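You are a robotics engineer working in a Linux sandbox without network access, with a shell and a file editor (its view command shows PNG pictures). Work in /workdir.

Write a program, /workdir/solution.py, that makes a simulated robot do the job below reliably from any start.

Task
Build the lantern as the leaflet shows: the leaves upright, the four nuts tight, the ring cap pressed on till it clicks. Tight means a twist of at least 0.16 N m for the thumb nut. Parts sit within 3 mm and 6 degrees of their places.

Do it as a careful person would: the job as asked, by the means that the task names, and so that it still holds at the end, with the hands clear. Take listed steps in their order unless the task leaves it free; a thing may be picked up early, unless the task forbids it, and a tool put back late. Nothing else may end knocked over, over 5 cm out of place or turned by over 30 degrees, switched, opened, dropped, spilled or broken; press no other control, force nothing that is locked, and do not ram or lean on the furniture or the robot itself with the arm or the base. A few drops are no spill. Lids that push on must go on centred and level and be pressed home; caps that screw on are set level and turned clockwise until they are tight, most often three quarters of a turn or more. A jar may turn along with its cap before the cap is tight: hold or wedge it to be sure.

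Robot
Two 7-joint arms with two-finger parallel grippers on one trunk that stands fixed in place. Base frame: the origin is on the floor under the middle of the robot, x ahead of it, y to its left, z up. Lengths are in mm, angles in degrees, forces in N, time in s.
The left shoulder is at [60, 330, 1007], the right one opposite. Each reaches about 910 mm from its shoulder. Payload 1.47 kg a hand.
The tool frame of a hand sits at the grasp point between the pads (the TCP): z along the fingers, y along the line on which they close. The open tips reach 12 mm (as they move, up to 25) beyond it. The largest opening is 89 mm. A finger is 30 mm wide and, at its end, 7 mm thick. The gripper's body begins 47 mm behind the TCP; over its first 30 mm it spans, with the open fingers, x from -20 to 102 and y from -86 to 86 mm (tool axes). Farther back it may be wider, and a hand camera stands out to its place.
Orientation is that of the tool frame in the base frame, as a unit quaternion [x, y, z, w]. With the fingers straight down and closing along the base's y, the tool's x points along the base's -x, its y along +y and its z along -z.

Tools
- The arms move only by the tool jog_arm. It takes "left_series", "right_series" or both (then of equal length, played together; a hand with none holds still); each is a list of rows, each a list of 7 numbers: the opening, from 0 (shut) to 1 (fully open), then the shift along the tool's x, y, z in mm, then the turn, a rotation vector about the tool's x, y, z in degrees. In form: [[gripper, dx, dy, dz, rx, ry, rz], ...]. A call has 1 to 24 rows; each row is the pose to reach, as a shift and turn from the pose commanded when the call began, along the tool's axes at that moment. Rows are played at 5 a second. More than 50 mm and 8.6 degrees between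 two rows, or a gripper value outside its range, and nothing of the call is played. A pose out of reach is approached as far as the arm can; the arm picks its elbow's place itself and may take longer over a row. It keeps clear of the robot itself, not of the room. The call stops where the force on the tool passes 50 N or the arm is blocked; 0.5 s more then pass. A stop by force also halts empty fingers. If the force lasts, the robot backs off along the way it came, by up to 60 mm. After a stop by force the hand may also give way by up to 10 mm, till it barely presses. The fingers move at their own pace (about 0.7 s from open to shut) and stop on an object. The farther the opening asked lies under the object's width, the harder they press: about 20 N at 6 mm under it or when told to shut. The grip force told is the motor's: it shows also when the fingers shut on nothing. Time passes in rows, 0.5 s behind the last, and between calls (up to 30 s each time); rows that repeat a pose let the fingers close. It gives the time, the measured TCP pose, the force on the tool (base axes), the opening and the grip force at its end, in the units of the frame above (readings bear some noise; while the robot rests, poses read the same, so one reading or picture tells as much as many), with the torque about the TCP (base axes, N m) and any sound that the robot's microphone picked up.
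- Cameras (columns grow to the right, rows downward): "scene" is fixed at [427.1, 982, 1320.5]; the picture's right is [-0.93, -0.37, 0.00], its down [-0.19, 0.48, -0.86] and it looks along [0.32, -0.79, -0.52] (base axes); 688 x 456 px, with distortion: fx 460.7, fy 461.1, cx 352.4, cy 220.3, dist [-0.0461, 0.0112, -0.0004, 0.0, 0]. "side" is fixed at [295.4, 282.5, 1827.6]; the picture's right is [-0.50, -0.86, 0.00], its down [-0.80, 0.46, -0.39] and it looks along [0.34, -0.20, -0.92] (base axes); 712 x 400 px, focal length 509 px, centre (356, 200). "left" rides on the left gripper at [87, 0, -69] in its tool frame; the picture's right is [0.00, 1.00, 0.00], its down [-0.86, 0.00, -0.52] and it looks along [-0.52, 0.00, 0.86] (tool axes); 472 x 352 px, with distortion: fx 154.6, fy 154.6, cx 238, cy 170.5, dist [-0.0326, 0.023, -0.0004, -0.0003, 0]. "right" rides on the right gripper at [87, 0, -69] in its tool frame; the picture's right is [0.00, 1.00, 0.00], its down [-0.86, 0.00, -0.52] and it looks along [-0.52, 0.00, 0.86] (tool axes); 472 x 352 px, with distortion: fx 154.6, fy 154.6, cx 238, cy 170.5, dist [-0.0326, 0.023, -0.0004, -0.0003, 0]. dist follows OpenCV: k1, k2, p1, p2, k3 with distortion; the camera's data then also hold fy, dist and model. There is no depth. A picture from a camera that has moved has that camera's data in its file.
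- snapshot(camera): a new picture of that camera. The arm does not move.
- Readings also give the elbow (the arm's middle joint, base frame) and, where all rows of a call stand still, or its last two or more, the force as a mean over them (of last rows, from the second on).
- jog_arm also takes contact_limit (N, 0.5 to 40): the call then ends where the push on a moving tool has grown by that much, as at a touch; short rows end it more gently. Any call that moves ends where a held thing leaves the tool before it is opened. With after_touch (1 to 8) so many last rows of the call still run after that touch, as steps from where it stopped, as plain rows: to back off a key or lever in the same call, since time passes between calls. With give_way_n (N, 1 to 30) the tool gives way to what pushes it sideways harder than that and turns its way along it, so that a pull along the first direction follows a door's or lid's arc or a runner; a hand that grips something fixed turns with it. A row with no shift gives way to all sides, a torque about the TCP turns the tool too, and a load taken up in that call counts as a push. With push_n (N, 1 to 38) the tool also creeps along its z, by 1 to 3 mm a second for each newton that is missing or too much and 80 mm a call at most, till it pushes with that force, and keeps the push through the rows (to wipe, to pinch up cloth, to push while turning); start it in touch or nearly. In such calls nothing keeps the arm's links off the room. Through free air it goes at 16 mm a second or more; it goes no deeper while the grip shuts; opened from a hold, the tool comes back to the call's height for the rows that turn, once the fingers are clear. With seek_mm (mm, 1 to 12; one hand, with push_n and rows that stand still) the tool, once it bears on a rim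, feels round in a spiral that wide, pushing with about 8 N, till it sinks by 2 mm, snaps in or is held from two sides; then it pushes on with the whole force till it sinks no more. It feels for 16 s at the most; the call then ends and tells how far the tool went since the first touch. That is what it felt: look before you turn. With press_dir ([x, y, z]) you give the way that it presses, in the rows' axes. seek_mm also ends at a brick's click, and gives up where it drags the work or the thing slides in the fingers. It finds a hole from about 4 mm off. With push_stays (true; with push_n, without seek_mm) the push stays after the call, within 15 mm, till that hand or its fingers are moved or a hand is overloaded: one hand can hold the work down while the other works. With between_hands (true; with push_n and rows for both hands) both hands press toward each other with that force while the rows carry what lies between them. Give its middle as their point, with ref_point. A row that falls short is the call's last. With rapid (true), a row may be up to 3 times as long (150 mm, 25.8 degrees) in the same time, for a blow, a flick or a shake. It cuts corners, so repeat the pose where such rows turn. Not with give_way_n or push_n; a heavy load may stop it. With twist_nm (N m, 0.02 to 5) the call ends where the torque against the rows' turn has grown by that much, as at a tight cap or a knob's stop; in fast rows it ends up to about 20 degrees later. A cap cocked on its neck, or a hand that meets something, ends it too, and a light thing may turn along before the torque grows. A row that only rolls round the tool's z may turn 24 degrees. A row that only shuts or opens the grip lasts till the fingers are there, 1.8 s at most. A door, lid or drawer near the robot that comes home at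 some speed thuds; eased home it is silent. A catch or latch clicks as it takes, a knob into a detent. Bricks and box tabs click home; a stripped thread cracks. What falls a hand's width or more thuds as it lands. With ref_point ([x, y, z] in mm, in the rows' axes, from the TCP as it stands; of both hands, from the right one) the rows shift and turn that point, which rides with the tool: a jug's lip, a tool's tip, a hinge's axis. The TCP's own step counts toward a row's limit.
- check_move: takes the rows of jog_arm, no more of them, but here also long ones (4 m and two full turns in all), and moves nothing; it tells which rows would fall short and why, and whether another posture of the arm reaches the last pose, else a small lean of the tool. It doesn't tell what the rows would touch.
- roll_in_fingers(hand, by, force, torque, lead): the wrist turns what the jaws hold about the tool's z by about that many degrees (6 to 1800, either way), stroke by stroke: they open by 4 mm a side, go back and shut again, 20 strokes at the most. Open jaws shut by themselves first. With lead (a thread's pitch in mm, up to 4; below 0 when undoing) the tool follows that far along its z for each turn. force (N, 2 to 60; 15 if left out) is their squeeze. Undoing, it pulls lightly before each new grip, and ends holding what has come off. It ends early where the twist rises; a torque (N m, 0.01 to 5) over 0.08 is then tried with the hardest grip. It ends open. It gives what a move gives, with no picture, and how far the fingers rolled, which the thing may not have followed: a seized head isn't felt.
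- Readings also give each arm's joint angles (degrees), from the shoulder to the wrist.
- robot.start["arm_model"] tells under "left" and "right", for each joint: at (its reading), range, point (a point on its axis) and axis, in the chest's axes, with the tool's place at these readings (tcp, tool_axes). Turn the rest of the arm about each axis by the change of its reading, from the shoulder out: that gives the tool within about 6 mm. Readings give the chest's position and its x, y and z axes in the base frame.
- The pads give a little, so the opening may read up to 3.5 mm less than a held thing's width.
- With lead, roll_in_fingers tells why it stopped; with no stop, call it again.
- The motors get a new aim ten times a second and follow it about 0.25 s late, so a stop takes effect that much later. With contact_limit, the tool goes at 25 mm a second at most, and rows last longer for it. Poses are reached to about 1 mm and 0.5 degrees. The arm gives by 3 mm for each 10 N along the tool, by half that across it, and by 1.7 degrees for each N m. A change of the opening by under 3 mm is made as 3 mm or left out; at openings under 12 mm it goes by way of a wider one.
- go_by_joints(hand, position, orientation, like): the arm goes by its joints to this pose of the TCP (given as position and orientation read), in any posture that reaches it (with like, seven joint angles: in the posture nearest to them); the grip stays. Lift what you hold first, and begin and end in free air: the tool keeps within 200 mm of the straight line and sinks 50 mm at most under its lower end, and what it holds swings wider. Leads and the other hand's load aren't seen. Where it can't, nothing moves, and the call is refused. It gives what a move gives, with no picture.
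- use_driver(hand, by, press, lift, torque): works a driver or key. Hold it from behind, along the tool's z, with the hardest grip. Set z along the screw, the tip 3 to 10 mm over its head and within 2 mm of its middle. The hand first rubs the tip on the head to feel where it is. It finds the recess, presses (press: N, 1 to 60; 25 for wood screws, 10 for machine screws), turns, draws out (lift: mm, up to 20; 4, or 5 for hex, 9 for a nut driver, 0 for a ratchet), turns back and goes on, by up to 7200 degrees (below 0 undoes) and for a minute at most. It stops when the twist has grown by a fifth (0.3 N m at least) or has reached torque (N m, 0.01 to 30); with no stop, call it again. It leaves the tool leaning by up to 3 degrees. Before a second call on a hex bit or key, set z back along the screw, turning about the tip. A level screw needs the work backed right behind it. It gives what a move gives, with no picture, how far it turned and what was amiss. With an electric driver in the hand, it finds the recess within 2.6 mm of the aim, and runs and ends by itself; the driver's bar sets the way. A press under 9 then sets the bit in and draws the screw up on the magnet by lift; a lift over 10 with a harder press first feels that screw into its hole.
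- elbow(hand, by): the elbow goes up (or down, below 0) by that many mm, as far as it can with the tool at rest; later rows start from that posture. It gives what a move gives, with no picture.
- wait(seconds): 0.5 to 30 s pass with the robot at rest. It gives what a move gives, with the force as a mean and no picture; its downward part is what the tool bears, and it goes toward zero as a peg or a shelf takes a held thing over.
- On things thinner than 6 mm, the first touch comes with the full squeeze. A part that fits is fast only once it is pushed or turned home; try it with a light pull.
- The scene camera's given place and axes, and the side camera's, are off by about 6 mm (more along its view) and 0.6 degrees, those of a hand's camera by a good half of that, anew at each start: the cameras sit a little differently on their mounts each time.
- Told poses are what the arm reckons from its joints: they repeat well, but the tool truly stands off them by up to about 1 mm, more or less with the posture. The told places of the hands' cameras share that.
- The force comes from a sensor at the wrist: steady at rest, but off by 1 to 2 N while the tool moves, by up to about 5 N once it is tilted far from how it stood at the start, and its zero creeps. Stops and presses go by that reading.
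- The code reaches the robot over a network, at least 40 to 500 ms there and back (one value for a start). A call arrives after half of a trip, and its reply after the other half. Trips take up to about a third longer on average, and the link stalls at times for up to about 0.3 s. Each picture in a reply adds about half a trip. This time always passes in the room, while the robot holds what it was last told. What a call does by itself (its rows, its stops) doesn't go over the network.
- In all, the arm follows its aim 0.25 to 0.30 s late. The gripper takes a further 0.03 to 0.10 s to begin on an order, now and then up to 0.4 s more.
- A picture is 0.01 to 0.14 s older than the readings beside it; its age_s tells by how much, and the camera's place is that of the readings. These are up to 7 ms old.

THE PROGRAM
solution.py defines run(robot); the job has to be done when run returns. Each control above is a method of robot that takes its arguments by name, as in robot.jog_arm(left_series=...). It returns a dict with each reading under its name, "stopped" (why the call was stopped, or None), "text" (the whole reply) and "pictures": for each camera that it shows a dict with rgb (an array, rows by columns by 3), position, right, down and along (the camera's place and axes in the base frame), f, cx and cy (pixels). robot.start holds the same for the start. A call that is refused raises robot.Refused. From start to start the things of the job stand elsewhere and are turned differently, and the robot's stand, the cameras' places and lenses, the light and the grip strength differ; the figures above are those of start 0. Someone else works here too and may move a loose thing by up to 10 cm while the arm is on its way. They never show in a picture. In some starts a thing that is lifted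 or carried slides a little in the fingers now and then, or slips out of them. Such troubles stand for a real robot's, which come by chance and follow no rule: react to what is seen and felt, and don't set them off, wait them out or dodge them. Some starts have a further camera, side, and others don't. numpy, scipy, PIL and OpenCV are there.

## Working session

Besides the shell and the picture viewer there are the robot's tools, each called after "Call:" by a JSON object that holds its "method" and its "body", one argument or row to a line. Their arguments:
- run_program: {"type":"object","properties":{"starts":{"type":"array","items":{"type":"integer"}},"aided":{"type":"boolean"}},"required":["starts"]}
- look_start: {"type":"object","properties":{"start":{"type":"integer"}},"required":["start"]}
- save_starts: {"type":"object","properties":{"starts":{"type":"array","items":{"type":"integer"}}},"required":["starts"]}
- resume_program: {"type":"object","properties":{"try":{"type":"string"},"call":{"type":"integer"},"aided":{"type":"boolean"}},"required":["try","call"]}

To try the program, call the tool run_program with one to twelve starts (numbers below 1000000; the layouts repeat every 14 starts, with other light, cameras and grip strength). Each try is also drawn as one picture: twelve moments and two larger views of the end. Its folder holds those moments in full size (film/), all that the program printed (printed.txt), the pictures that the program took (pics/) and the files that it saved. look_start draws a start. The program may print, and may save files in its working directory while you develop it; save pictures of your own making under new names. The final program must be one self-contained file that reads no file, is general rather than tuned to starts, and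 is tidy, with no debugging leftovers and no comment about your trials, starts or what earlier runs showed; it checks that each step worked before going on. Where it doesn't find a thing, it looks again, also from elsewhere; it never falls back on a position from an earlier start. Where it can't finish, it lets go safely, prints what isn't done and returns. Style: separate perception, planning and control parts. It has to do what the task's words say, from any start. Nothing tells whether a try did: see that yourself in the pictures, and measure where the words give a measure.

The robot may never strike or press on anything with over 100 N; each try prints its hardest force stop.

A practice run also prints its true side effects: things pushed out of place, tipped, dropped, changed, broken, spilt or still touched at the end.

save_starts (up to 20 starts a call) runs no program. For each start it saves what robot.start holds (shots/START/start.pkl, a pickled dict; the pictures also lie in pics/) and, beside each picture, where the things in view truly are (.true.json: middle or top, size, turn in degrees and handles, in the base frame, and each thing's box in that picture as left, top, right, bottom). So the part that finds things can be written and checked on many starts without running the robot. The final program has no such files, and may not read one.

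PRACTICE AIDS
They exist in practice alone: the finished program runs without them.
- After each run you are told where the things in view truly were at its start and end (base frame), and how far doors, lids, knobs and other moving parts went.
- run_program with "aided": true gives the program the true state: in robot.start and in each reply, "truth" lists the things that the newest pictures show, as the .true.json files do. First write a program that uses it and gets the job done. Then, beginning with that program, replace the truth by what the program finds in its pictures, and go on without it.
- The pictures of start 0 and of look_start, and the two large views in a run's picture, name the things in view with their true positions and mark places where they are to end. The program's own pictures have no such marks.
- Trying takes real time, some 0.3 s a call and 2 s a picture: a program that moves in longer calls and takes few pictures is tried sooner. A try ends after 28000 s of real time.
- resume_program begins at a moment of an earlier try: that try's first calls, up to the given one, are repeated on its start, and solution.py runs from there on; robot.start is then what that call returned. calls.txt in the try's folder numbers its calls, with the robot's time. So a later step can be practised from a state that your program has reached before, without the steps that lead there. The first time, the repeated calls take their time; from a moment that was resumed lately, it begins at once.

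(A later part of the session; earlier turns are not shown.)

Call:
{"method": "run_program", "body": {
  "starts": [70,71,72,73,74,75,76,77,79,81],
  "aided": true
}}

```text
start 70: the program ran to its end; ended at 349 s after 149 calls; force stops 0; side effects: none; picture: runs/019_start70/film.png
truly, at the start (base frame, mm): lantern base middle [777.0, 70.0, 822.0], turned 174.0 degrees; candle dish middle [630.0, 553.0, 750.0], turned 82.0 degrees; lantern candle middle [540.0, 83.0, 778.0], turned -55.0 degrees; corner post middle [597.0, -260.0, 808.0], turned 68.0 degrees; leaf pane middle [697.0, 452.0, 805.0], turned -3.0 degrees; corner post middle [572.0, -321.0, 808.0], turned 68.0 degrees; leaf pane middle [694.0, 404.0, 805.0], turned -3.0 degrees; corner post middle [665.0, -288.0, 808.0], turned 68.0 degrees; leaf pane middle [691.0, 356.0, 805.0], turned -3.0 degrees; corner post middle [641.0, -349.0, 808.0], turned 68.0 degrees; leaf pane middle [688.0, 308.0, 805.0], turned -3.0 degrees; lantern roof middle [638.0, -131.0, 774.0], turned -93.0 degrees; ring cap middle [732.0, 220.0, 767.0], turned 34.0 degrees; thumb nut middle [860.0, 219.0, 748.0], turned -4.0 degrees; thumb nut middle [581.0, 206.0, 748.0], turned 79.0 degrees; thumb nut middle [605.0, 32.0, 748.0], turned 179.0 degrees
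truly, at the end (base frame, mm): lantern base middle [777.0, 70.0, 822.0], turned 174.0 degrees; candle dish middle [630.0, 553.0, 750.0], turned 82.0 degrees; lantern candle middle [506.0, 85.0, 761.0], turned -99.0 degrees; corner post middle [597.0, -260.0, 808.0], turned 68.0 degrees; leaf pane middle [697.0, 452.0, 805.0], turned -3.0 degrees; corner post middle [572.0, -321.0, 808.0], turned 68.0 degrees; leaf pane middle [694.0, 404.0, 805.0], turned -3.0 degrees; corner post middle [665.0, -288.0, 808.0], turned 68.0 degrees; leaf pane middle [686.0, 357.0, 813.0], turned -3.0 degrees; corner post middle [640.0, -349.0, 820.0], turned 61.0 degrees; leaf pane middle [688.0, 308.0, 805.0], turned -3.0 degrees; lantern roof middle [638.0, -131.0, 774.0], turned -93.0 degrees; ring cap middle [771.0, 168.0, 755.0], turned 80.0 degrees; thumb nut middle [860.0, 219.0, 748.0], turned -4.0 degrees; thumb nut middle [585.0, 179.0, 748.0], turned 102.0 degrees; thumb nut middle [604.0, 31.0, 748.0], turned 153.0 degrees

start 71: the program ran to its end; ended at 399 s after 149 calls; force stops 0; side effects: ln cap on the floor; picture: runs/019_start71/film.png
truly, at the start (base frame, mm): lantern base middle [716.0, 207.0, 822.0], turned -170.0 degrees; candle dish middle [616.0, 603.0, 750.0], turned -146.0 degrees; lantern candle middle [510.0, 205.0, 778.0], turned -144.0 degrees; corner post middle [686.0, -229.0, 808.0], turned 103.0 degrees; leaf pane middle [736.0, 563.0, 805.0], turned 3.0 degrees; corner post middle [701.0, -293.0, 808.0], turned 103.0 degrees; leaf pane middle [738.0, 515.0, 805.0], turned 3.0 degrees; corner post middle [758.0, -212.0, 808.0], turned 103.0 degrees; leaf pane middle [740.0, 467.0, 805.0], turned 3.0 degrees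; corner post middle [773.0, -277.0, 808.0], turned 103.0 degrees; leaf pane middle [742.0, 419.0, 805.0], turned 3.0 degrees; lantern roof middle [741.0, -65.0, 774.0], turned -96.0 degrees; ring cap middle [551.0, 499.0, 767.0], turned 60.0 degrees; thumb nut middle [588.0, 290.0, 748.0], turned -49.0 degrees; thumb nut middle [599.0, 139.0, 748.0], turned -95.0 degrees; thumb nut middle [553.0, 118.0, 748.0], turned 99.0 degrees
truly, at the end (base frame, mm): lantern base middle [716.0, 207.0, 822.0], turned -170.0 degrees; candle dish middle [616.0, 603.0, 750.0], turned -146.0 degrees; lantern candle middle [515.0, 218.0, 778.0], turned -145.0 degrees; corner post middle [686.0, -229.0, 808.0], turned 103.0 degrees; leaf pane middle [736.0, 563.0, 805.0], turned 3.0 degrees; corner post middle [700.0, -293.0, 808.0], turned 103.0 degrees; leaf pane middle [738.0, 515.0, 805.0], turned 3.0 degrees; corner post middle [823.0, -246.0, 752.0], turned 22.0 degrees; leaf pane middle [740.0, 467.0, 805.0], turned 3.0 degrees; corner post middle [773.0, -277.0, 808.0], turned 103.0 degrees; leaf pane middle [744.0, 422.0, 813.0], turned 2.0 degrees; lantern roof middle [741.0, -65.0, 774.0], turned -96.0 degrees; ring cap middle [-114.0, 724.0, 27.0], turned 136.0 degrees; thumb nut middle [727.0, 318.0, 751.0], turned -70.0 degrees; thumb nut middle [599.0, 139.0, 748.0], turned -95.0 degrees; thumb nut middle [589.0, 282.0, 747.0], turned -125.0 degrees

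start 72: the program ran to its end; ended at 407 s after 177 calls; force stops 0; side effects: none; picture: runs/019_start72/film.png
truly, at the start (base frame, mm): lantern base middle [795.0, -19.0, 822.0], turned 47.0 degrees; candle dish middle [634.0, 96.0, 750.0], turned -124.0 degrees; lantern candle middle [579.0, 283.0, 778.0], turned -100.0 degrees; corner post middle [577.0, -408.0, 808.0], turned 115.0 degrees; leaf pane middle [689.0, 365.0, 805.0], turned 12.0 degrees; corner post middle [605.0, -468.0, 808.0], turned 115.0 degrees; leaf pane middle [699.0, 318.0, 805.0], turned 12.0 degrees; corner post middle [643.0, -377.0, 808.0], turned 115.0 degrees; leaf pane middle [710.0, 271.0, 805.0], turned 12.0 degrees; corner post middle [672.0, -436.0, 808.0], turned 115.0 degrees; leaf pane middle [720.0, 224.0, 805.0], turned 12.0 degrees; lantern roof middle [590.0, -207.0, 774.0], turned -91.0 degrees; ring cap middle [569.0, 373.0, 767.0], turned 173.0 degrees; thumb nut middle [517.0, -33.0, 748.0], turned 109.0 degrees; thumb nut middle [655.0, 22.0, 748.0], turned 151.0 degrees; thumb nut middle [532.0, 75.0, 748.0], turned 102.0 degrees
truly, at the end (base frame, mm): lantern base middle [795.0, -19.0, 822.0], turned 47.0 degrees; candle dish middle [634.0, 96.0, 750.0], turned -124.0 degrees; lantern candle middle [586.0, 248.0, 778.0], turned -88.0 degrees; corner post middle [576.0, -408.0, 808.0], turned 115.0 degrees; leaf pane middle [677.0, 321.0, 821.0], turned 9.0 degrees; corner post middle [605.0, -468.0, 808.0], turned 115.0 degrees; leaf pane middle [700.0, 317.0, 805.0], turned 12.0 degrees; corner post middle [643.0, -435.0, 770.0], turned -20.0 degrees; leaf pane middle [710.0, 271.0, 805.0], turned 12.0 degrees; corner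 post middle [672.0, -436.0, 808.0], turned 115.0 degrees; leaf pane middle [720.0, 224.0, 805.0], turned 12.0 degrees; lantern roof middle [590.0, -207.0, 774.0], turned -91.0 degrees; ring cap middle [568.0, 374.0, 767.0], turned -172.0 degrees; thumb nut middle [609.0, -48.0, 748.0], turned 112.0 degrees; thumb nut middle [655.0, 22.0, 748.0], turned 151.0 degrees; thumb nut middle [532.0, 75.0, 748.0], turned 102.0 degrees

start 73: the program ran to its end; ended at 413 s after 151 calls; force stops 0; side effects: ln nut0 on the floor; picture: runs/019_start73/film.png
truly, at the start (base frame, mm): lantern base middle [752.0, 56.0, 822.0], turned 45.0 degrees; candle dish middle [567.0, 81.0, 750.0], turned -83.0 degrees; lantern candle middle [599.0, 147.0, 778.0], turned 1.0 degrees; corner post middle [614.0, -376.0, 808.0], turned 86.0 degrees; leaf pane middle [683.0, 369.0, 805.0], turned -1.0 degrees; corner post middle [609.0, -442.0, 808.0], turned 86.0 degrees; leaf pane middle [682.0, 321.0, 805.0], turned -1.0 degrees; corner post middle [688.0, -381.0, 808.0], turned 86.0 degrees; leaf pane middle [682.0, 273.0, 805.0], turned -1.0 degrees; corner post middle [683.0, -447.0, 808.0], turned 86.0 degrees; leaf pane middle [681.0, 225.0, 805.0], turned -1.0 degrees; lantern roof middle [620.0, -233.0, 774.0], turned -83.0 degrees; ring cap middle [557.0, 340.0, 767.0], turned 76.0 degrees; thumb nut middle [577.0, -45.0, 748.0], turned 65.0 degrees; thumb nut middle [536.0, -112.0, 748.0], turned -54.0 degrees; thumb nut middle [645.0, -90.0, 748.0], turned -104.0 degrees
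truly, at the end (base frame, mm): lantern base middle [752.0, 56.0, 822.0], turned 45.0 degrees; candle dish middle [567.0, 81.0, 750.0], turned -83.0 degrees; lantern candle middle [650.0, 179.0, 770.0], turned -89.0 degrees; corner post middle [614.0, -376.0, 808.0], turned 86.0 degrees; leaf pane middle [683.0, 369.0, 805.0], turned -1.0 degrees; corner post middle [609.0, -442.0, 808.0], turned 86.0 degrees; leaf pane middle [682.0, 323.0, 805.0], turned -1.0 degrees; corner post middle [690.0, -382.0, 820.0], turned 79.0 degrees; leaf pane middle [681.0, 273.0, 805.0], turned -1.0 degrees; corner post middle [683.0, -447.0, 808.0], turned 86.0 degrees; leaf pane middle [680.0, 138.0, 757.0], turned -1.0 degrees; lantern roof middle [620.0, -233.0, 774.0], turned -83.0 degrees; ring cap middle [561.0, 333.0, 767.0], turned 63.0 degrees; thumb nut middle [-233.0, 508.0, 8.0], turned -32.0 degrees; thumb nut middle [702.0, -20.0, 748.0], turned -48.0 degrees; thumb nut middle [645.0, -90.0, 748.0], turned -104.0 degrees

start 74: the program ran to its end; ended at 360 s after 149 calls; force stops 0; side effects: none; picture: runs/019_start74/film.png
truly, at the start (base frame, mm): lantern base middle [787.0, 31.0, 822.0], turned -33.0 degrees; candle dish middle [511.0, 160.0, 750.0], turned 10.0 degrees; lantern candle middle [708.0, 453.0, 778.0], turned 122.0 degrees; corner post middle [617.0, -406.0, 808.0], turned 99.0 degrees; leaf pane middle [671.0, 346.0, 805.0], turned -11.0 degrees; corner post middle [627.0, -471.0, 808.0], turned 99.0 degrees; leaf pane middle [662.0, 299.0, 805.0], turned -11.0 degrees; corner post middle [691.0, -394.0, 808.0], turned 99.0 degrees; leaf pane middle [653.0, 252.0, 805.0], turned -11.0 degrees; corner post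 middle [700.0, -460.0, 808.0], turned 99.0 degrees; leaf pane middle [643.0, 205.0, 805.0], turned -11.0 degrees; lantern roof middle [596.0, -224.0, 774.0], turned -89.0 degrees; ring cap middle [564.0, 520.0, 767.0], turned 99.0 degrees; thumb nut middle [610.0, 27.0, 748.0], turned 142.0 degrees; thumb nut middle [537.0, 41.0, 748.0], turned -133.0 degrees; thumb nut middle [759.0, -133.0, 748.0], turned 56.0 degrees
truly, at the end (base frame, mm): lantern base middle [787.0, 31.0, 822.0], turned -33.0 degrees; candle dish middle [511.0, 160.0, 750.0], turned 10.0 degrees; lantern candle middle [769.0, 458.0, 761.0], turned 95.0 degrees; corner post middle [617.0, -405.0, 808.0], turned 99.0 degrees; leaf pane middle [671.0, 346.0, 805.0], turned -11.0 degrees; corner post middle [627.0, -471.0, 808.0], turned 99.0 degrees; leaf pane middle [662.0, 299.0, 805.0], turned -11.0 degrees; corner post middle [644.0, -421.0, 770.0], turned 123.0 degrees; leaf pane middle [653.0, 252.0, 805.0], turned -11.0 degrees; corner post middle [700.0, -460.0, 808.0], turned 99.0 degrees; leaf pane middle [644.0, 206.0, 805.0], turned -11.0 degrees; lantern roof middle [596.0, -224.0, 774.0], turned -89.0 degrees; ring cap middle [554.0, 541.0, 767.0], turned 102.0 degrees; thumb nut middle [745.0, 171.0, 747.0], turned 96.0 degrees; thumb nut middle [537.0, 41.0, 748.0], turned -133.0 degrees; thumb nut middle [759.0, -133.0, 748.0], turned 56.0 degrees

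start 75: the program ran to its end; ended at 398 s after 151 calls; force stops 0; side effects: none; picture: runs/019_start75/film.png
truly, at the start (base frame, mm): lantern base middle [708.0, 77.0, 822.0], turned 16.0 degrees; candle dish middle [881.0, 159.0, 750.0], turned -74.0 degrees; lantern candle middle [531.0, 595.0, 778.0], turned 158.0 degrees; corner post middle [682.0, -272.0, 808.0], turned 54.0 degrees; leaf pane middle [601.0, 439.0, 805.0], turned -6.0 degrees; corner post middle [643.0, -325.0, 808.0], turned 54.0 degrees; leaf pane middle [596.0, 391.0, 805.0], turned -6.0 degrees; corner post middle [741.0, -316.0, 808.0], turned 54.0 degrees; leaf pane middle [591.0, 344.0, 805.0], turned -6.0 degrees; corner post middle [702.0, -369.0, 808.0], turned 54.0 degrees; leaf pane middle [586.0, 296.0, 805.0], turned -6.0 degrees; lantern roof middle [624.0, -132.0, 774.0], turned -95.0 degrees; ring cap middle [614.0, 544.0, 767.0], turned -163.0 degrees; thumb nut middle [721.0, 362.0, 748.0], turned -53.0 degrees; thumb nut middle [533.0, 112.0, 748.0], turned 93.0 degrees; thumb nut middle [527.0, 9.0, 748.0], turned -23.0 degrees
truly, at the end (base frame, mm): lantern base middle [708.0, 77.0, 822.0], turned 16.0 degrees; candle dish middle [881.0, 159.0, 750.0], turned -74.0 degrees; lantern candle middle [556.0, 540.0, 778.0], turned 159.0 degrees; corner post middle [682.0, -272.0, 808.0], turned 54.0 degrees; leaf pane middle [601.0, 439.0, 805.0], turned -6.0 degrees; corner post middle [643.0, -325.0, 808.0], turned 54.0 degrees; leaf pane middle [596.0, 391.0, 805.0], turned -6.0 degrees; corner post middle [741.0, -316.0, 808.0], turned 53.0 degrees; leaf pane middle [591.0, 344.0, 805.0], turned -6.0 degrees; corner post middle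 [710.0, -372.0, 815.0], turned 54.0 degrees; leaf pane middle [583.0, 296.0, 813.0], turned -6.0 degrees; lantern roof middle [624.0, -132.0, 774.0], turned -95.0 degrees; ring cap middle [572.0, 606.0, 758.0], turned 174.0 degrees; thumb nut middle [705.0, 314.0, 748.0], turned -52.0 degrees; thumb nut middle [532.0, 112.0, 748.0], turned 73.0 degrees; thumb nut middle [527.0, 9.0, 748.0], turned -23.0 degrees

start 76: the program ran to its end; ended at 311 s after 144 calls; force stops 0; side effects: ln cap on the floor; picture: runs/019_start76/film.png
truly, at the start (base frame, mm): lantern base middle [725.0, 140.0, 822.0], turned -74.0 degrees; candle dish middle [638.0, 295.0, 750.0], turned 79.0 degrees; lantern candle middle [564.0, 483.0, 778.0], turned -20.0 degrees; corner post middle [607.0, -240.0, 808.0], turned 96.0 degrees; leaf pane middle [679.0, 523.0, 805.0], turned 31.0 degrees; corner post middle [614.0, -305.0, 808.0], turned 96.0 degrees; leaf pane middle [703.0, 482.0, 805.0], turned 31.0 degrees; corner post middle [680.0, -232.0, 808.0], turned 96.0 degrees; leaf pane middle [728.0, 441.0, 805.0], turned 31.0 degrees; corner post middle [687.0, -297.0, 808.0], turned 96.0 degrees; leaf pane middle [753.0, 400.0, 805.0], turned 31.0 degrees; lantern roof middle [676.0, -98.0, 774.0], turned 82.0 degrees; ring cap middle [565.0, 629.0, 767.0], turned -81.0 degrees; thumb nut middle [508.0, 528.0, 748.0], turned -2.0 degrees; thumb nut middle [537.0, 227.0, 748.0], turned -57.0 degrees; thumb nut middle [570.0, 158.0, 748.0], turned 118.0 degrees
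truly, at the end (base frame, mm): lantern base middle [725.0, 140.0, 822.0], turned -74.0 degrees; candle dish middle [638.0, 295.0, 750.0], turned 79.0 degrees; lantern candle middle [532.0, 576.0, 761.0], turned 144.0 degrees; corner post middle [607.0, -240.0, 808.0], turned 96.0 degrees; leaf pane middle [671.0, 520.0, 813.0], turned 32.0 degrees; corner post middle [614.0, -305.0, 808.0], turned 96.0 degrees; leaf pane middle [701.0, 485.0, 805.0], turned 32.0 degrees; corner post middle [735.0, -227.0, 764.0], turned 95.0 degrees; leaf pane middle [727.0, 444.0, 805.0], turned 32.0 degrees; corner post middle [687.0, -297.0, 808.0], turned 96.0 degrees; leaf pane middle [752.0, 403.0, 805.0], turned 32.0 degrees; lantern roof middle [676.0, -98.0, 774.0], turned 82.0 degrees; ring cap middle [423.0, 711.0, 13.0], turned -34.0 degrees; thumb nut middle [514.0, 476.0, 748.0], turned -8.0 degrees; thumb nut middle [535.0, 229.0, 748.0], turned -57.0 degrees; thumb nut middle [570.0, 158.0, 748.0], turned 118.0 degrees

start 77: the program ran to its end; ended at 342 s after 141 calls; force stops 0; side effects: none; picture: runs/019_start77/film.png
truly, at the start (base frame, mm): lantern base middle [596.0, -64.0, 822.0], turned 166.0 degrees; candle dish middle [735.0, 649.0, 750.0], turned 121.0 degrees; lantern candle middle [767.0, 238.0, 778.0], turned 160.0 degrees; corner post middle [655.0, -219.0, 808.0], turned 58.0 degrees; leaf pane middle [680.0, 511.0, 805.0], turned 0.0 degrees; corner post middle [620.0, -275.0, 808.0], turned 58.0 degrees; leaf pane middle [680.0, 463.0, 805.0], turned 0.0 degrees; corner post middle [718.0, -258.0, 808.0], turned 58.0 degrees; leaf pane middle [680.0, 415.0, 805.0], turned 0.0 degrees; corner post middle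 [683.0, -315.0, 808.0], turned 58.0 degrees; leaf pane middle [680.0, 367.0, 805.0], turned 0.0 degrees; lantern roof middle [843.0, -37.0, 774.0], turned -55.0 degrees; ring cap middle [537.0, 398.0, 767.0], turned 50.0 degrees; thumb nut middle [592.0, 90.0, 748.0], turned 27.0 degrees; thumb nut middle [705.0, 240.0, 748.0], turned 62.0 degrees; thumb nut middle [549.0, 320.0, 748.0], turned 6.0 degrees
truly, at the end (base frame, mm): lantern base middle [596.0, -64.0, 822.0], turned 166.0 degrees; candle dish middle [735.0, 649.0, 750.0], turned 121.0 degrees; lantern candle middle [755.0, 303.0, 761.0], turned -169.0 degrees; corner post middle [655.0, -219.0, 808.0], turned 58.0 degrees; leaf pane middle [680.0, 511.0, 805.0], turned 0.0 degrees; corner post middle [620.0, -275.0, 808.0], turned 58.0 degrees; leaf pane middle [680.0, 463.0, 805.0], turned 0.0 degrees; corner post middle [736.0, -199.0, 763.0], turned -122.0 degrees; leaf pane middle [680.0, 415.0, 805.0], turned 0.0 degrees; corner post middle [683.0, -315.0, 808.0], turned 58.0 degrees; leaf pane middle [680.0, 367.0, 805.0], turned 0.0 degrees; lantern roof middle [843.0, -37.0, 774.0], turned -55.0 degrees; ring cap middle [537.0, 398.0, 767.0], turned 46.0 degrees; thumb nut middle [505.0, 48.0, 748.0], turned 34.0 degrees; thumb nut middle [705.0, 240.0, 748.0], turned 62.0 degrees; thumb nut middle [549.0, 320.0, 748.0], turned 6.0 degrees

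start 79: the program ran to its end; ended at 358 s after 145 calls; force stops 0; side effects: ln nut3 on the floor; picture: runs/019_start79/film.png
truly, at the start (base frame, mm): lantern base middle [680.0, 128.0, 822.0], turned 170.0 degrees; candle dish middle [570.0, 307.0, 750.0], turned -91.0 degrees; lantern candle middle [673.0, 622.0, 778.0], turned 160.0 degrees; corner post middle [699.0, -246.0, 808.0], turned 114.0 degrees; leaf pane middle [672.0, 543.0, 805.0], turned 0.0 degrees; corner post middle [726.0, -307.0, 808.0], turned 114.0 degrees; leaf pane middle [672.0, 495.0, 805.0], turned 0.0 degrees; corner post middle [766.0, -216.0, 808.0], turned 114.0 degrees; leaf pane middle [671.0, 447.0, 805.0], turned 0.0 degrees; corner post middle [793.0, -276.0, 808.0], turned 114.0 degrees; leaf pane middle [671.0, 399.0, 805.0], turned 0.0 degrees; lantern roof middle [740.0, -66.0, 774.0], turned -85.0 degrees; ring cap middle [559.0, 443.0, 767.0], turned 16.0 degrees; thumb nut middle [655.0, 326.0, 748.0], turned -30.0 degrees; thumb nut middle [549.0, 187.0, 748.0], turned 27.0 degrees; thumb nut middle [761.0, 249.0, 748.0], turned -79.0 degrees
truly, at the end (base frame, mm): lantern base middle [680.0, 128.0, 822.0], turned 170.0 degrees; candle dish middle [570.0, 307.0, 750.0], turned -91.0 degrees; lantern candle middle [739.0, 614.0, 761.0], turned 80.0 degrees; corner post middle [742.0, -278.0, 775.0], turned 51.0 degrees; leaf pane middle [672.0, 543.0, 805.0], turned 0.0 degrees; corner post middle [726.0, -307.0, 808.0], turned 115.0 degrees; leaf pane middle [672.0, 496.0, 805.0], turned 0.0 degrees; corner post middle [766.0, -216.0, 808.0], turned 114.0 degrees; leaf pane middle [671.0, 447.0, 805.0], turned 0.0 degrees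; corner post middle [793.0, -276.0, 808.0], turned 114.0 degrees; leaf pane middle [671.0, 399.0, 805.0], turned 0.0 degrees; lantern roof middle [740.0, -66.0, 774.0], turned -85.0 degrees; ring cap middle [582.0, 431.0, 776.0], turned 61.0 degrees; thumb nut middle [655.0, 326.0, 748.0], turned -30.0 degrees; thumb nut middle [550.0, 186.0, 748.0], turned 27.0 degrees; thumb nut middle [761.0, 249.0, 748.0], turned -79.0 degrees

start 81: the program ran to its end; ended at 343 s after 147 calls; force stops 0; side effects: ln cap on the floor; picture: runs/019_start81/film.png
truly, at the start (base frame, mm): lantern base middle [799.0, 147.0, 822.0], turned 0.0 degrees; candle dish middle [543.0, 138.0, 750.0], turned 79.0 degrees; lantern candle middle [599.0, 386.0, 778.0], turned -65.0 degrees; corner post middle [530.0, -160.0, 808.0], turned 98.0 degrees; leaf pane middle [752.0, 470.0, 805.0], turned -11.0 degrees; corner post middle [540.0, -225.0, 808.0], turned 98.0 degrees; leaf pane middle [744.0, 423.0, 805.0], turned -11.0 degrees; corner post middle [604.0, -149.0, 808.0], turned 98.0 degrees; leaf pane middle [735.0, 376.0, 805.0], turned -11.0 degrees; corner post middle [613.0, -215.0, 808.0], turned 98.0 degrees; leaf pane middle [726.0, 329.0, 805.0], turned -11.0 degrees; lantern roof middle [897.0, -91.0, 774.0], turned 170.0 degrees; ring cap middle [629.0, 602.0, 767.0], turned 88.0 degrees; thumb nut middle [679.0, 242.0, 748.0], turned 92.0 degrees; thumb nut middle [546.0, 65.0, 748.0], turned 166.0 degrees; thumb nut middle [592.0, 220.0, 748.0], turned -64.0 degrees
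truly, at the end (base frame, mm): lantern base middle [799.0, 147.0, 822.0], turned 0.0 degrees; candle dish middle [543.0, 138.0, 750.0], turned 79.0 degrees; lantern candle middle [575.0, 315.0, 778.0], turned -84.0 degrees; corner post middle [530.0, -160.0, 808.0], turned 98.0 degrees; leaf pane middle [752.0, 470.0, 805.0], turned -11.0 degrees; corner post middle [540.0, -225.0, 808.0], turned 98.0 degrees; leaf pane middle [744.0, 426.0, 805.0], turned -11.0 degrees; corner post middle [614.0, -26.0, 752.0], turned -166.0 degrees; leaf pane middle [739.0, 401.0, 813.0], turned -11.0 degrees; corner post middle [613.0, -215.0, 808.0], turned 98.0 degrees; leaf pane middle [726.0, 331.0, 805.0], turned -11.0 degrees; lantern roof middle [897.0, -91.0, 774.0], turned 170.0 degrees; ring cap middle [430.0, 440.0, 27.0], turned 41.0 degrees; thumb nut middle [679.0, 242.0, 748.0], turned 92.0 degrees; thumb nut middle [546.0, 64.0, 748.0], turned 161.0 degrees; thumb nut middle [643.0, 322.0, 751.0], turned 0.0 degrees
```

```bash
cd /workdir && wc -l src/*.py && cat dev/build.sh && cat src/00_head.py src/10_kit.py
```

```text
    91 src/00_head.py
   242 src/10_kit.py
   264 src/20_see.py
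   273 src/30_find.py
   166 src/35_scene.py
   444 src/40_plan.py
   230 src/50_control.py
   303 src/60_skills.py
   160 src/70_job.py
  2173 total
#!/bin/bash
# dev: sources + hooks (+ extra file); final: sources without the "# dev" lines
cd /workdir
if [ "$1" = final ]; then cat src/[0-9]*.py | grep -v '  # dev$' > solution.py
else cat src/[0-9]*.py dev/hooks.py $2 > solution.py; fi
python3 -m py_compile solution.py && wc -l solution.py
"""Builds the leaf lantern with two arms.

Parts of this file: frames, the kit's shapes, perception, planning, control, the job.
Lengths are in mm, angles in degrees, forces in N. A pose is a 4 x 4 matrix.
"""
import itertools

import cv2
import numpy as np
from scipy import ndimage
from scipy.optimize import linear_sum_assignment
from scipy.spatial import KDTree
from scipy.spatial.transform import Rotation

# ======================================================================================
# Frames
# ======================================================================================

UP = np.array([0.0, 0.0, 1.0])


def pose(position=(0, 0, 0), rotation=None):
    T = np.eye(4)
    T[:3, 3] = position
    if rotation is not None:
        T[:3, :3] = rotation
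    return T


def turn(vector):
    """Rotation matrix of a rotation vector."""
    return cv2.Rodrigues(np.radians(np.asarray(vector, float)))[0]


def turn_vector(R):
    return Rotation.from_matrix(R[:3, :3]).as_rotvec(degrees=True)


def upright(x, y, z, yaw=0.0):
    return pose((x, y, z), turn((0, 0, yaw)))


def inverse(T):
    return pose(-T[:3, :3].T @ T[:3, 3], T[:3, :3].T)


def apply(T, points):
    return np.asarray(points, float) @ T[:3, :3].T + T[:3, 3]


def shifted(T, shift):
    """T moved by a shift that is given in the frame that T is told in."""
    return pose(T[:3, 3] + np.asarray(shift, float), T[:3, :3])


def raised(T, height):
    return shifted(T, (0, 0, height))


def yaw_of(T):
    return float(np.degrees(np.arctan2(T[1, 0], T[0, 0])))


def lean_of(T):
    return float(np.degrees(np.arccos(np.clip(T[2, 2], -1, 1))))


def wrap(angle, period=360.0):
    return (angle + period / 2) % period - period / 2


def unit(v):
    return v / np.maximum(np.linalg.norm(v, axis=-1, keepdims=True), 1e-9)


def direction(heading):
    return np.array([np.cos(np.radians(heading)), np.sin(np.radians(heading)), 0.0])


def distance(A, B):
    return float(np.linalg.norm(A[:3, 3] - B[:3, 3]))


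def angle_between(A, B):
    return float(np.degrees(np.arccos(np.clip(((A[:3, :3] * B[:3, :3]).sum() - 1) / 2, -1, 1))))


def tool_pose(position, heading, tilt=0.0):
    """Fingers down, the camera on the side of `heading`, the finger tips swung that way by `tilt`."""
    return pose(position, turn((0, 0, heading)) @ turn((0, -tilt, 0)) @ np.diag([1.0, -1.0, -1.0]))


# ======================================================================================
# Shapes of the kit's parts and of the grippers
# ======================================================================================

TABLE = 740.0
BASE_THICK, ROOF_THICK, POCKET = 22.0, 10.0, 5.0
ROD_OFFSET, ROD_TOP = 58.0, 163.0
POST_HEIGHT, PANE_HEIGHT, NUT_HEIGHT = 125.0, 119.0, 15.0
RACK_THICK, RACK_FLOOR = 18.0, 6.0
CHIMNEY_TOP, STUD_TOP = 60.0, 68.0
THREAD_PITCH = 1.0
FULL_OPENING = 88.8
CORNERS = ((-1, -1), (1, -1), (1, 1), (-1, 1))
BOX_CORNERS = np.array(list(itertools.product((-1, 1), repeat=3)))


def line_samples(a, b, pitch, outward):
    """Rows of (point, tangent, outward direction) along a straight edge."""
    length = np.linalg.norm(b - a)
    n = int(np.clip(round(length / pitch), 2, 24))
    s = ((np.arange(n) + 1) / (n + 1))[:, None]
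    return np.hstack([a + s * (b - a), np.tile((b - a) / length, (n, 1)), np.tile(outward, (n, 1))])


def circle_samples(centre, radius, pitch):
    n = int(np.clip(round(2 * np.pi * radius / pitch), 12, 40))
    t = np.arange(n) * 2 * np.pi / n
    radial = np.stack([np.cos(t), np.sin(t), 0 * t], 1)
    return np.hstack([centre + radius * radial, np.cross(UP, radial), radial])


class Box:
    """A solid; `material` is what it looks like, None if its outline isn't to be used."""

    def __init__(self, centre, half, material=None):
        self.centre, self.half, self.material = np.array(centre, float), np.array(half, float), material

    def moved(self, T):
        return Box(apply(T, self.centre), np.abs(T[:3, :3]) @ self.half, self.material)

    def hull(self, grow=0.0):
        return self.centre + (self.half + grow) * BOX_CORNERS

    def skin(self, pitch):
        axes = [np.linspace(-h, h, int(2 * h / pitch) + 2) for h in self.half]
        points = np.stack(np.meshgrid(*axes), -1).reshape(-1, 3)
        return self.centre + points[(np.abs(points) > self.half - 1e-6).any(1)]

    def gap(self, points):
        d = np.abs(points - self.centre) - self.half
        return np.linalg.norm(np.maximum(d, 0), axis=1) + np.minimum(d.max(1), 0)

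    def hides(self, points, eye, grow):
        half = np.maximum(self.half + grow, 0.05)
        start, step = points - self.centre, eye - points
        step = np.where(np.abs(step) < 1e-9, 1e-9, step)
        a, b = (-half - start) / step, (half - start) / step
        return np.maximum(np.minimum(a, b).max(1), 0) < np.minimum(np.maximum(a, b).min(1), 1)

    def outline(self, eye, pitch):
        sight, edges = eye - self.centre, []
        for k, (si, sj) in itertools.product(range(3), CORNERS):
            i, j = (k + 1) % 3, (k + 2) % 3
            if self.half[k] > 3 and (si * sight[i] > self.half[i]) != (sj * sight[j] > self.half[j]):
                outward = si * np.eye(3)[i] + sj * np.eye(3)[j]
                middle, along = self.centre + outward * self.half, np.eye(3)[k] * self.half
                edges.append(line_samples(middle - along, middle + along, pitch, outward))
        return edges


class Cone:
    """An upright solid of radius r0 at the height z0 and r1 at z1."""

    def __init__(self, z0, r0, z1, r1, material=None, x=0.0, y=0.0, rims=(True, True)):
        self.z0, self.r0, self.z1, self.r1, self.material, self.rims = z0, r0, z1, r1, material, rims
        self.axis, self.slope = np.array([x, y, 0.0]), (r1 - r0) / (z1 - z0)

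    def moved(self, T):
        x, y, z = apply(T, self.axis)
        return Cone(self.z0 + z, self.r0, self.z1 + z, self.r1, self.material, x, y, self.rims)

    def hull(self, grow=0.0):
        return np.vstack([circle_samples(self.axis + z * UP, r + grow, 1e3)[:, :3]
                          for z, r in ((self.z0 - grow, self.r0), (self.z1 + grow, self.r1))])

    def skin(self, pitch):
        heights = np.linspace(self.z0, self.z1, int((self.z1 - self.z0) / pitch) + 2)
        rings = [(z, self.r0 + self.slope * (z - self.z0)) for z in heights] + [(self.z1, self.r1 / 2)]
        return np.vstack([circle_samples(self.axis + z * UP, r, pitch)[::1 if r > 4 else 3, :3] for z, r in rings])

    def gap(self, points):
        p = points - self.axis
        z = np.clip(p[:, 2], self.z0, self.z1)
        d = np.stack([(np.hypot(p[:, 0], p[:, 1]) - self.r0 - self.slope * (z - self.z0)) / np.hypot(1, self.slope),
                      np.maximum(self.z0 - p[:, 2], p[:, 2] - self.z1)], 1)
        return np.linalg.norm(np.maximum(d, 0), axis=1) + np.minimum(d.max(1), 0)

    def hides(self, points, eye, grow):
        start, step = points - self.axis, eye - points
        dz = np.where(np.abs(step[:, 2]) < 1e-9, 1e-9, step[:, 2])
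        a, b = (self.z0 - grow - start[:, 2]) / dz, (self.z1 + grow - start[:, 2]) / dz
        enter, leave = np.maximum(np.minimum(a, b), 0), np.minimum(np.maximum(a, b), 1)
        r, dr = self.r0 + grow + self.slope * (start[:, 2] - self.z0), self.slope * dz
        A = (step[:, :2] ** 2).sum(1) - dr ** 2
        B = (start[:, :2] * step[:, :2]).sum(1) - r * dr
        C = (start[:, :2] ** 2).sum(1) - r ** 2
        nearest = np.clip(-B / np.maximum(A, 1e-9), enter, leave)
        return (enter < leave) & (np.min([A * t * t + 2 * B * t + C for t in (enter, nearest, leave)], 0) < 0)

    def outline(self, eye, pitch):
        sight, edges = eye - self.axis, []
        radius = self.r0 + self.slope * (sight[2] - self.z0)
        ends = ((self.z0, self.r0, sight[2] < self.z0), (self.z1, self.r1, sight[2] > self.z1))
        for z, r, face_seen in itertools.compress(ends, self.rims):
            rim = circle_samples(self.axis + z * UP, r, pitch)
            edges.append(rim[(rim[:, 6:] @ sight > radius) != face_seen])
        aside = np.hypot(sight[0], sight[1])
        if aside > abs(radius) and self.z1 - self.z0 > 6:
            for sign in (-1, 1):
                radial = direction(np.degrees(np.arctan2(sight[1], sight[0]) + sign * np.arccos(radius / aside)))
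                edges.append(line_samples(self.axis + self.r0 * radial + self.z0 * UP,
                                          self.axis + self.r1 * radial + self.z1 * UP, pitch, radial))
        return edges


class Hoop(Box):
    """A ring of wire that stands upright and fills this box."""

    def moved(self, T):
        box = super().moved(T)
        return Hoop(box.centre, box.half, self.material)

    def hides(self, points, eye, grow):
        return np.zeros(len(points), bool)

    def outline(self, eye, pitch):
        wire, level = self.half.min(), np.eye(3)[self.half[:2].argmax()]
        angles = np.radians(np.arange(-50, 231, 20))[:, None]
        middle = self.centre + (self.half[2] - wire) * (np.cos(angles) * level + np.sin(angles) * UP)
        tangent = np.cos(angles) * UP - np.sin(angles) * level
        aside = unit(np.cross(tangent, eye - middle))
        return [np.hstack([middle + sign * wire * aside, tangent, sign * aside]) for sign in (-1, 1)]


class Shape:
    """Solids and dark holes (x, y, z, radius) in a frame at the middle of the part's foot."""

    def __init__(self, solids, holes=(), count=1, symmetry=0):
        self.solids, self.holes, self.count, self.symmetry = solids, holes, count, symmetry
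        self.hull = np.vstack([solid.hull() for solid in solids])
        self.skin = np.vstack([solid.skin(8.0) for solid in solids])
        self.height = self.hull[:, 2].max()
        self.radius = np.hypot(self.hull[:, 0], self.hull[:, 1]).max()

    def joined(self, other, seat):
        """This shape with another one mounted on it, at right angles."""
        return Shape(self.solids + [solid.moved(seat) for solid in other.solids], symmetry=self.symmetry)

    def outline(self, eye, pitch):
        """Pairs of (material, samples) for the edges that may show from `eye`."""
        edges = [(s.material, e) for s in self.solids if s.material for e in s.outline(eye, pitch)]
        return edges + [("hole", circle_samples(np.array([x, y, z]), r, pitch))
                        for x, y, z, r in self.holes if eye[2] - z > 0.3 * np.hypot(eye[0] - x, eye[1] - y)]


SHAPES = {
    "base": Shape([Box((0, 0, 10.8), (76.8, 76.8, 10.8), "wood")]
                  + [Cone(24, 2.6, ROD_TOP, 2.6, "steel", a * ROD_OFFSET, b * ROD_OFFSET, (False, False))
                     for a, b in CORNERS], symmetry=90),
    "roof": Shape([Box((0, 0, 4.8), (76.8, 76.8, 4.8), "wood"), Cone(10, 43, 32, 18, "copper", rims=(True, False)),
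                   Cone(32, 18, CHIMNEY_TOP, 18, "metal", rims=(False, True)),
                   Cone(CHIMNEY_TOP, 8, STUD_TOP, 8, "metal", rims=(False, True))],
                  [(a * ROD_OFFSET, b * ROD_OFFSET, ROOF_THICK, 3.4) for a, b in CORNERS], symmetry=90),
    "post": Shape([Box((0, 0, 62.4), (11.7, 11.7, 62.4), "wood")], [(0, 0, POST_HEIGHT, 3.6)], 4, 360),
    "pane": Shape([Box((0, 0, 59.5), (49.3, 1.5, 59.4), "film")], count=4, symmetry=180),
    "dish": Shape([Cone(0, 26.8, 20, 26.8, "brass")]),
    "candle": Shape([Cone(0, 20.6, 70, 20.6, "wax"), Cone(70, 1, 77, 1)]),
    "nut": Shape([Cone(0, 7.5, 4.5, 7.5), Cone(4.5, 11.4, NUT_HEIGHT, 11.4, "brass")], [(0, 0, NUT_HEIGHT, 2.85)], 4),
    "cap": Shape([Cone(0, 24.9, 8.7, 24.9, "copper"), Cone(8.7, 24.9, 24, 6),
                  Hoop((0, 0, 39.5), (15.5, 1.5, 15.5), "brass")], symmetry=180),
    "post rack": Shape([Box((0, 0, 9), (33, 33, 9))]),
    "pane rack": Shape([Box((0, 0, 9), (64, 34, 9))]),
}

# Where each part belongs, in the base's frame, in the leaflet's order.
POST_FOOT = BASE_THICK - POCKET
ROOF_FOOT = POST_FOOT + POST_HEIGHT
SEATS = {
    "dish": [upright(0, 0, POST_FOOT)],
    "candle": [upright(0, 0, POST_FOOT + 4)],
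    "post": [upright(0, 0, POST_FOOT, yaw) @ upright(-ROD_OFFSET, -ROD_OFFSET, 0) for yaw in range(0, 360, 90)],
    "pane": [upright(0, 0, BASE_THICK, yaw) @ upright(0, ROD_OFFSET, 0) for yaw in range(0, 360, 90)],
    "roof": [upright(0, 0, ROOF_FOOT)],
    "nut": [upright(a * ROD_OFFSET, b * ROD_OFFSET, ROOF_FOOT + ROOF_THICK) for a, b in CORNERS],
    "cap": [upright(0, 0, ROOF_FOOT + CHIMNEY_TOP)],
}

# How high over its seat a part rests before it is screwed or pressed home.
RESTS_AT = {"nut": 5.5, "cap": 1.0}

HAND_CAMERA = Box((70, 0, -82), (33, 45, 34))


def tip_reach(opening):
    """How far the finger tips stand beyond the TCP; they swing on 55 mm links."""
    return np.sqrt(55.0 ** 2 - (35.5 - (FULL_OPENING - opening) / 2) ** 2) - 30.0


def gripper_solids(opening):
    """Body, knuckles and fingers in the tool frame."""
    tip, half = tip_reach(opening), opening / 2
    solids = [Box((0, 0, -61), (29, 50, 14)), Box((0, 0, -160), (39, 52, 85))]
    for side in (-1, 1):
        solids += [Box((0, side * (half + 4), tip - 19), (15, 4, 19)),
                   Box((0, side * (half + 13), tip - 42), (14, 13, 12)),
                   Box((0, side * (half + 22), tip - 62), (15, 20, 14))]
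    return solids


class Part:
    """A thing of the job. While `hand` names a hand, `pose` is told in that hand's tool frame."""

    def __init__(self, kind, where, shape=None):
        self.kind, self.shape, self.pose, self.hand = kind, shape or SHAPES[kind], where, None

    def pose_in(self, tools):
        return tools[self.hand] @ self.pose if self.hand else self.pose

    def own_axes(self):
        """The frame in which the part's freedom is told, in its own. For a held part this lies at the TCP,
        with z along the part and y along the line on which the fingers close."""
        if not self.hand:
            return np.eye(4)
        tool = inverse(self.pose)
        x = unit(np.cross(tool[:3, 1], UP))
        return pose(tool[:3, 3], np.array([x, np.cross(UP, x), UP]).T)

    @property
    def xy(self):
        return self.pose[:2, 3]
```

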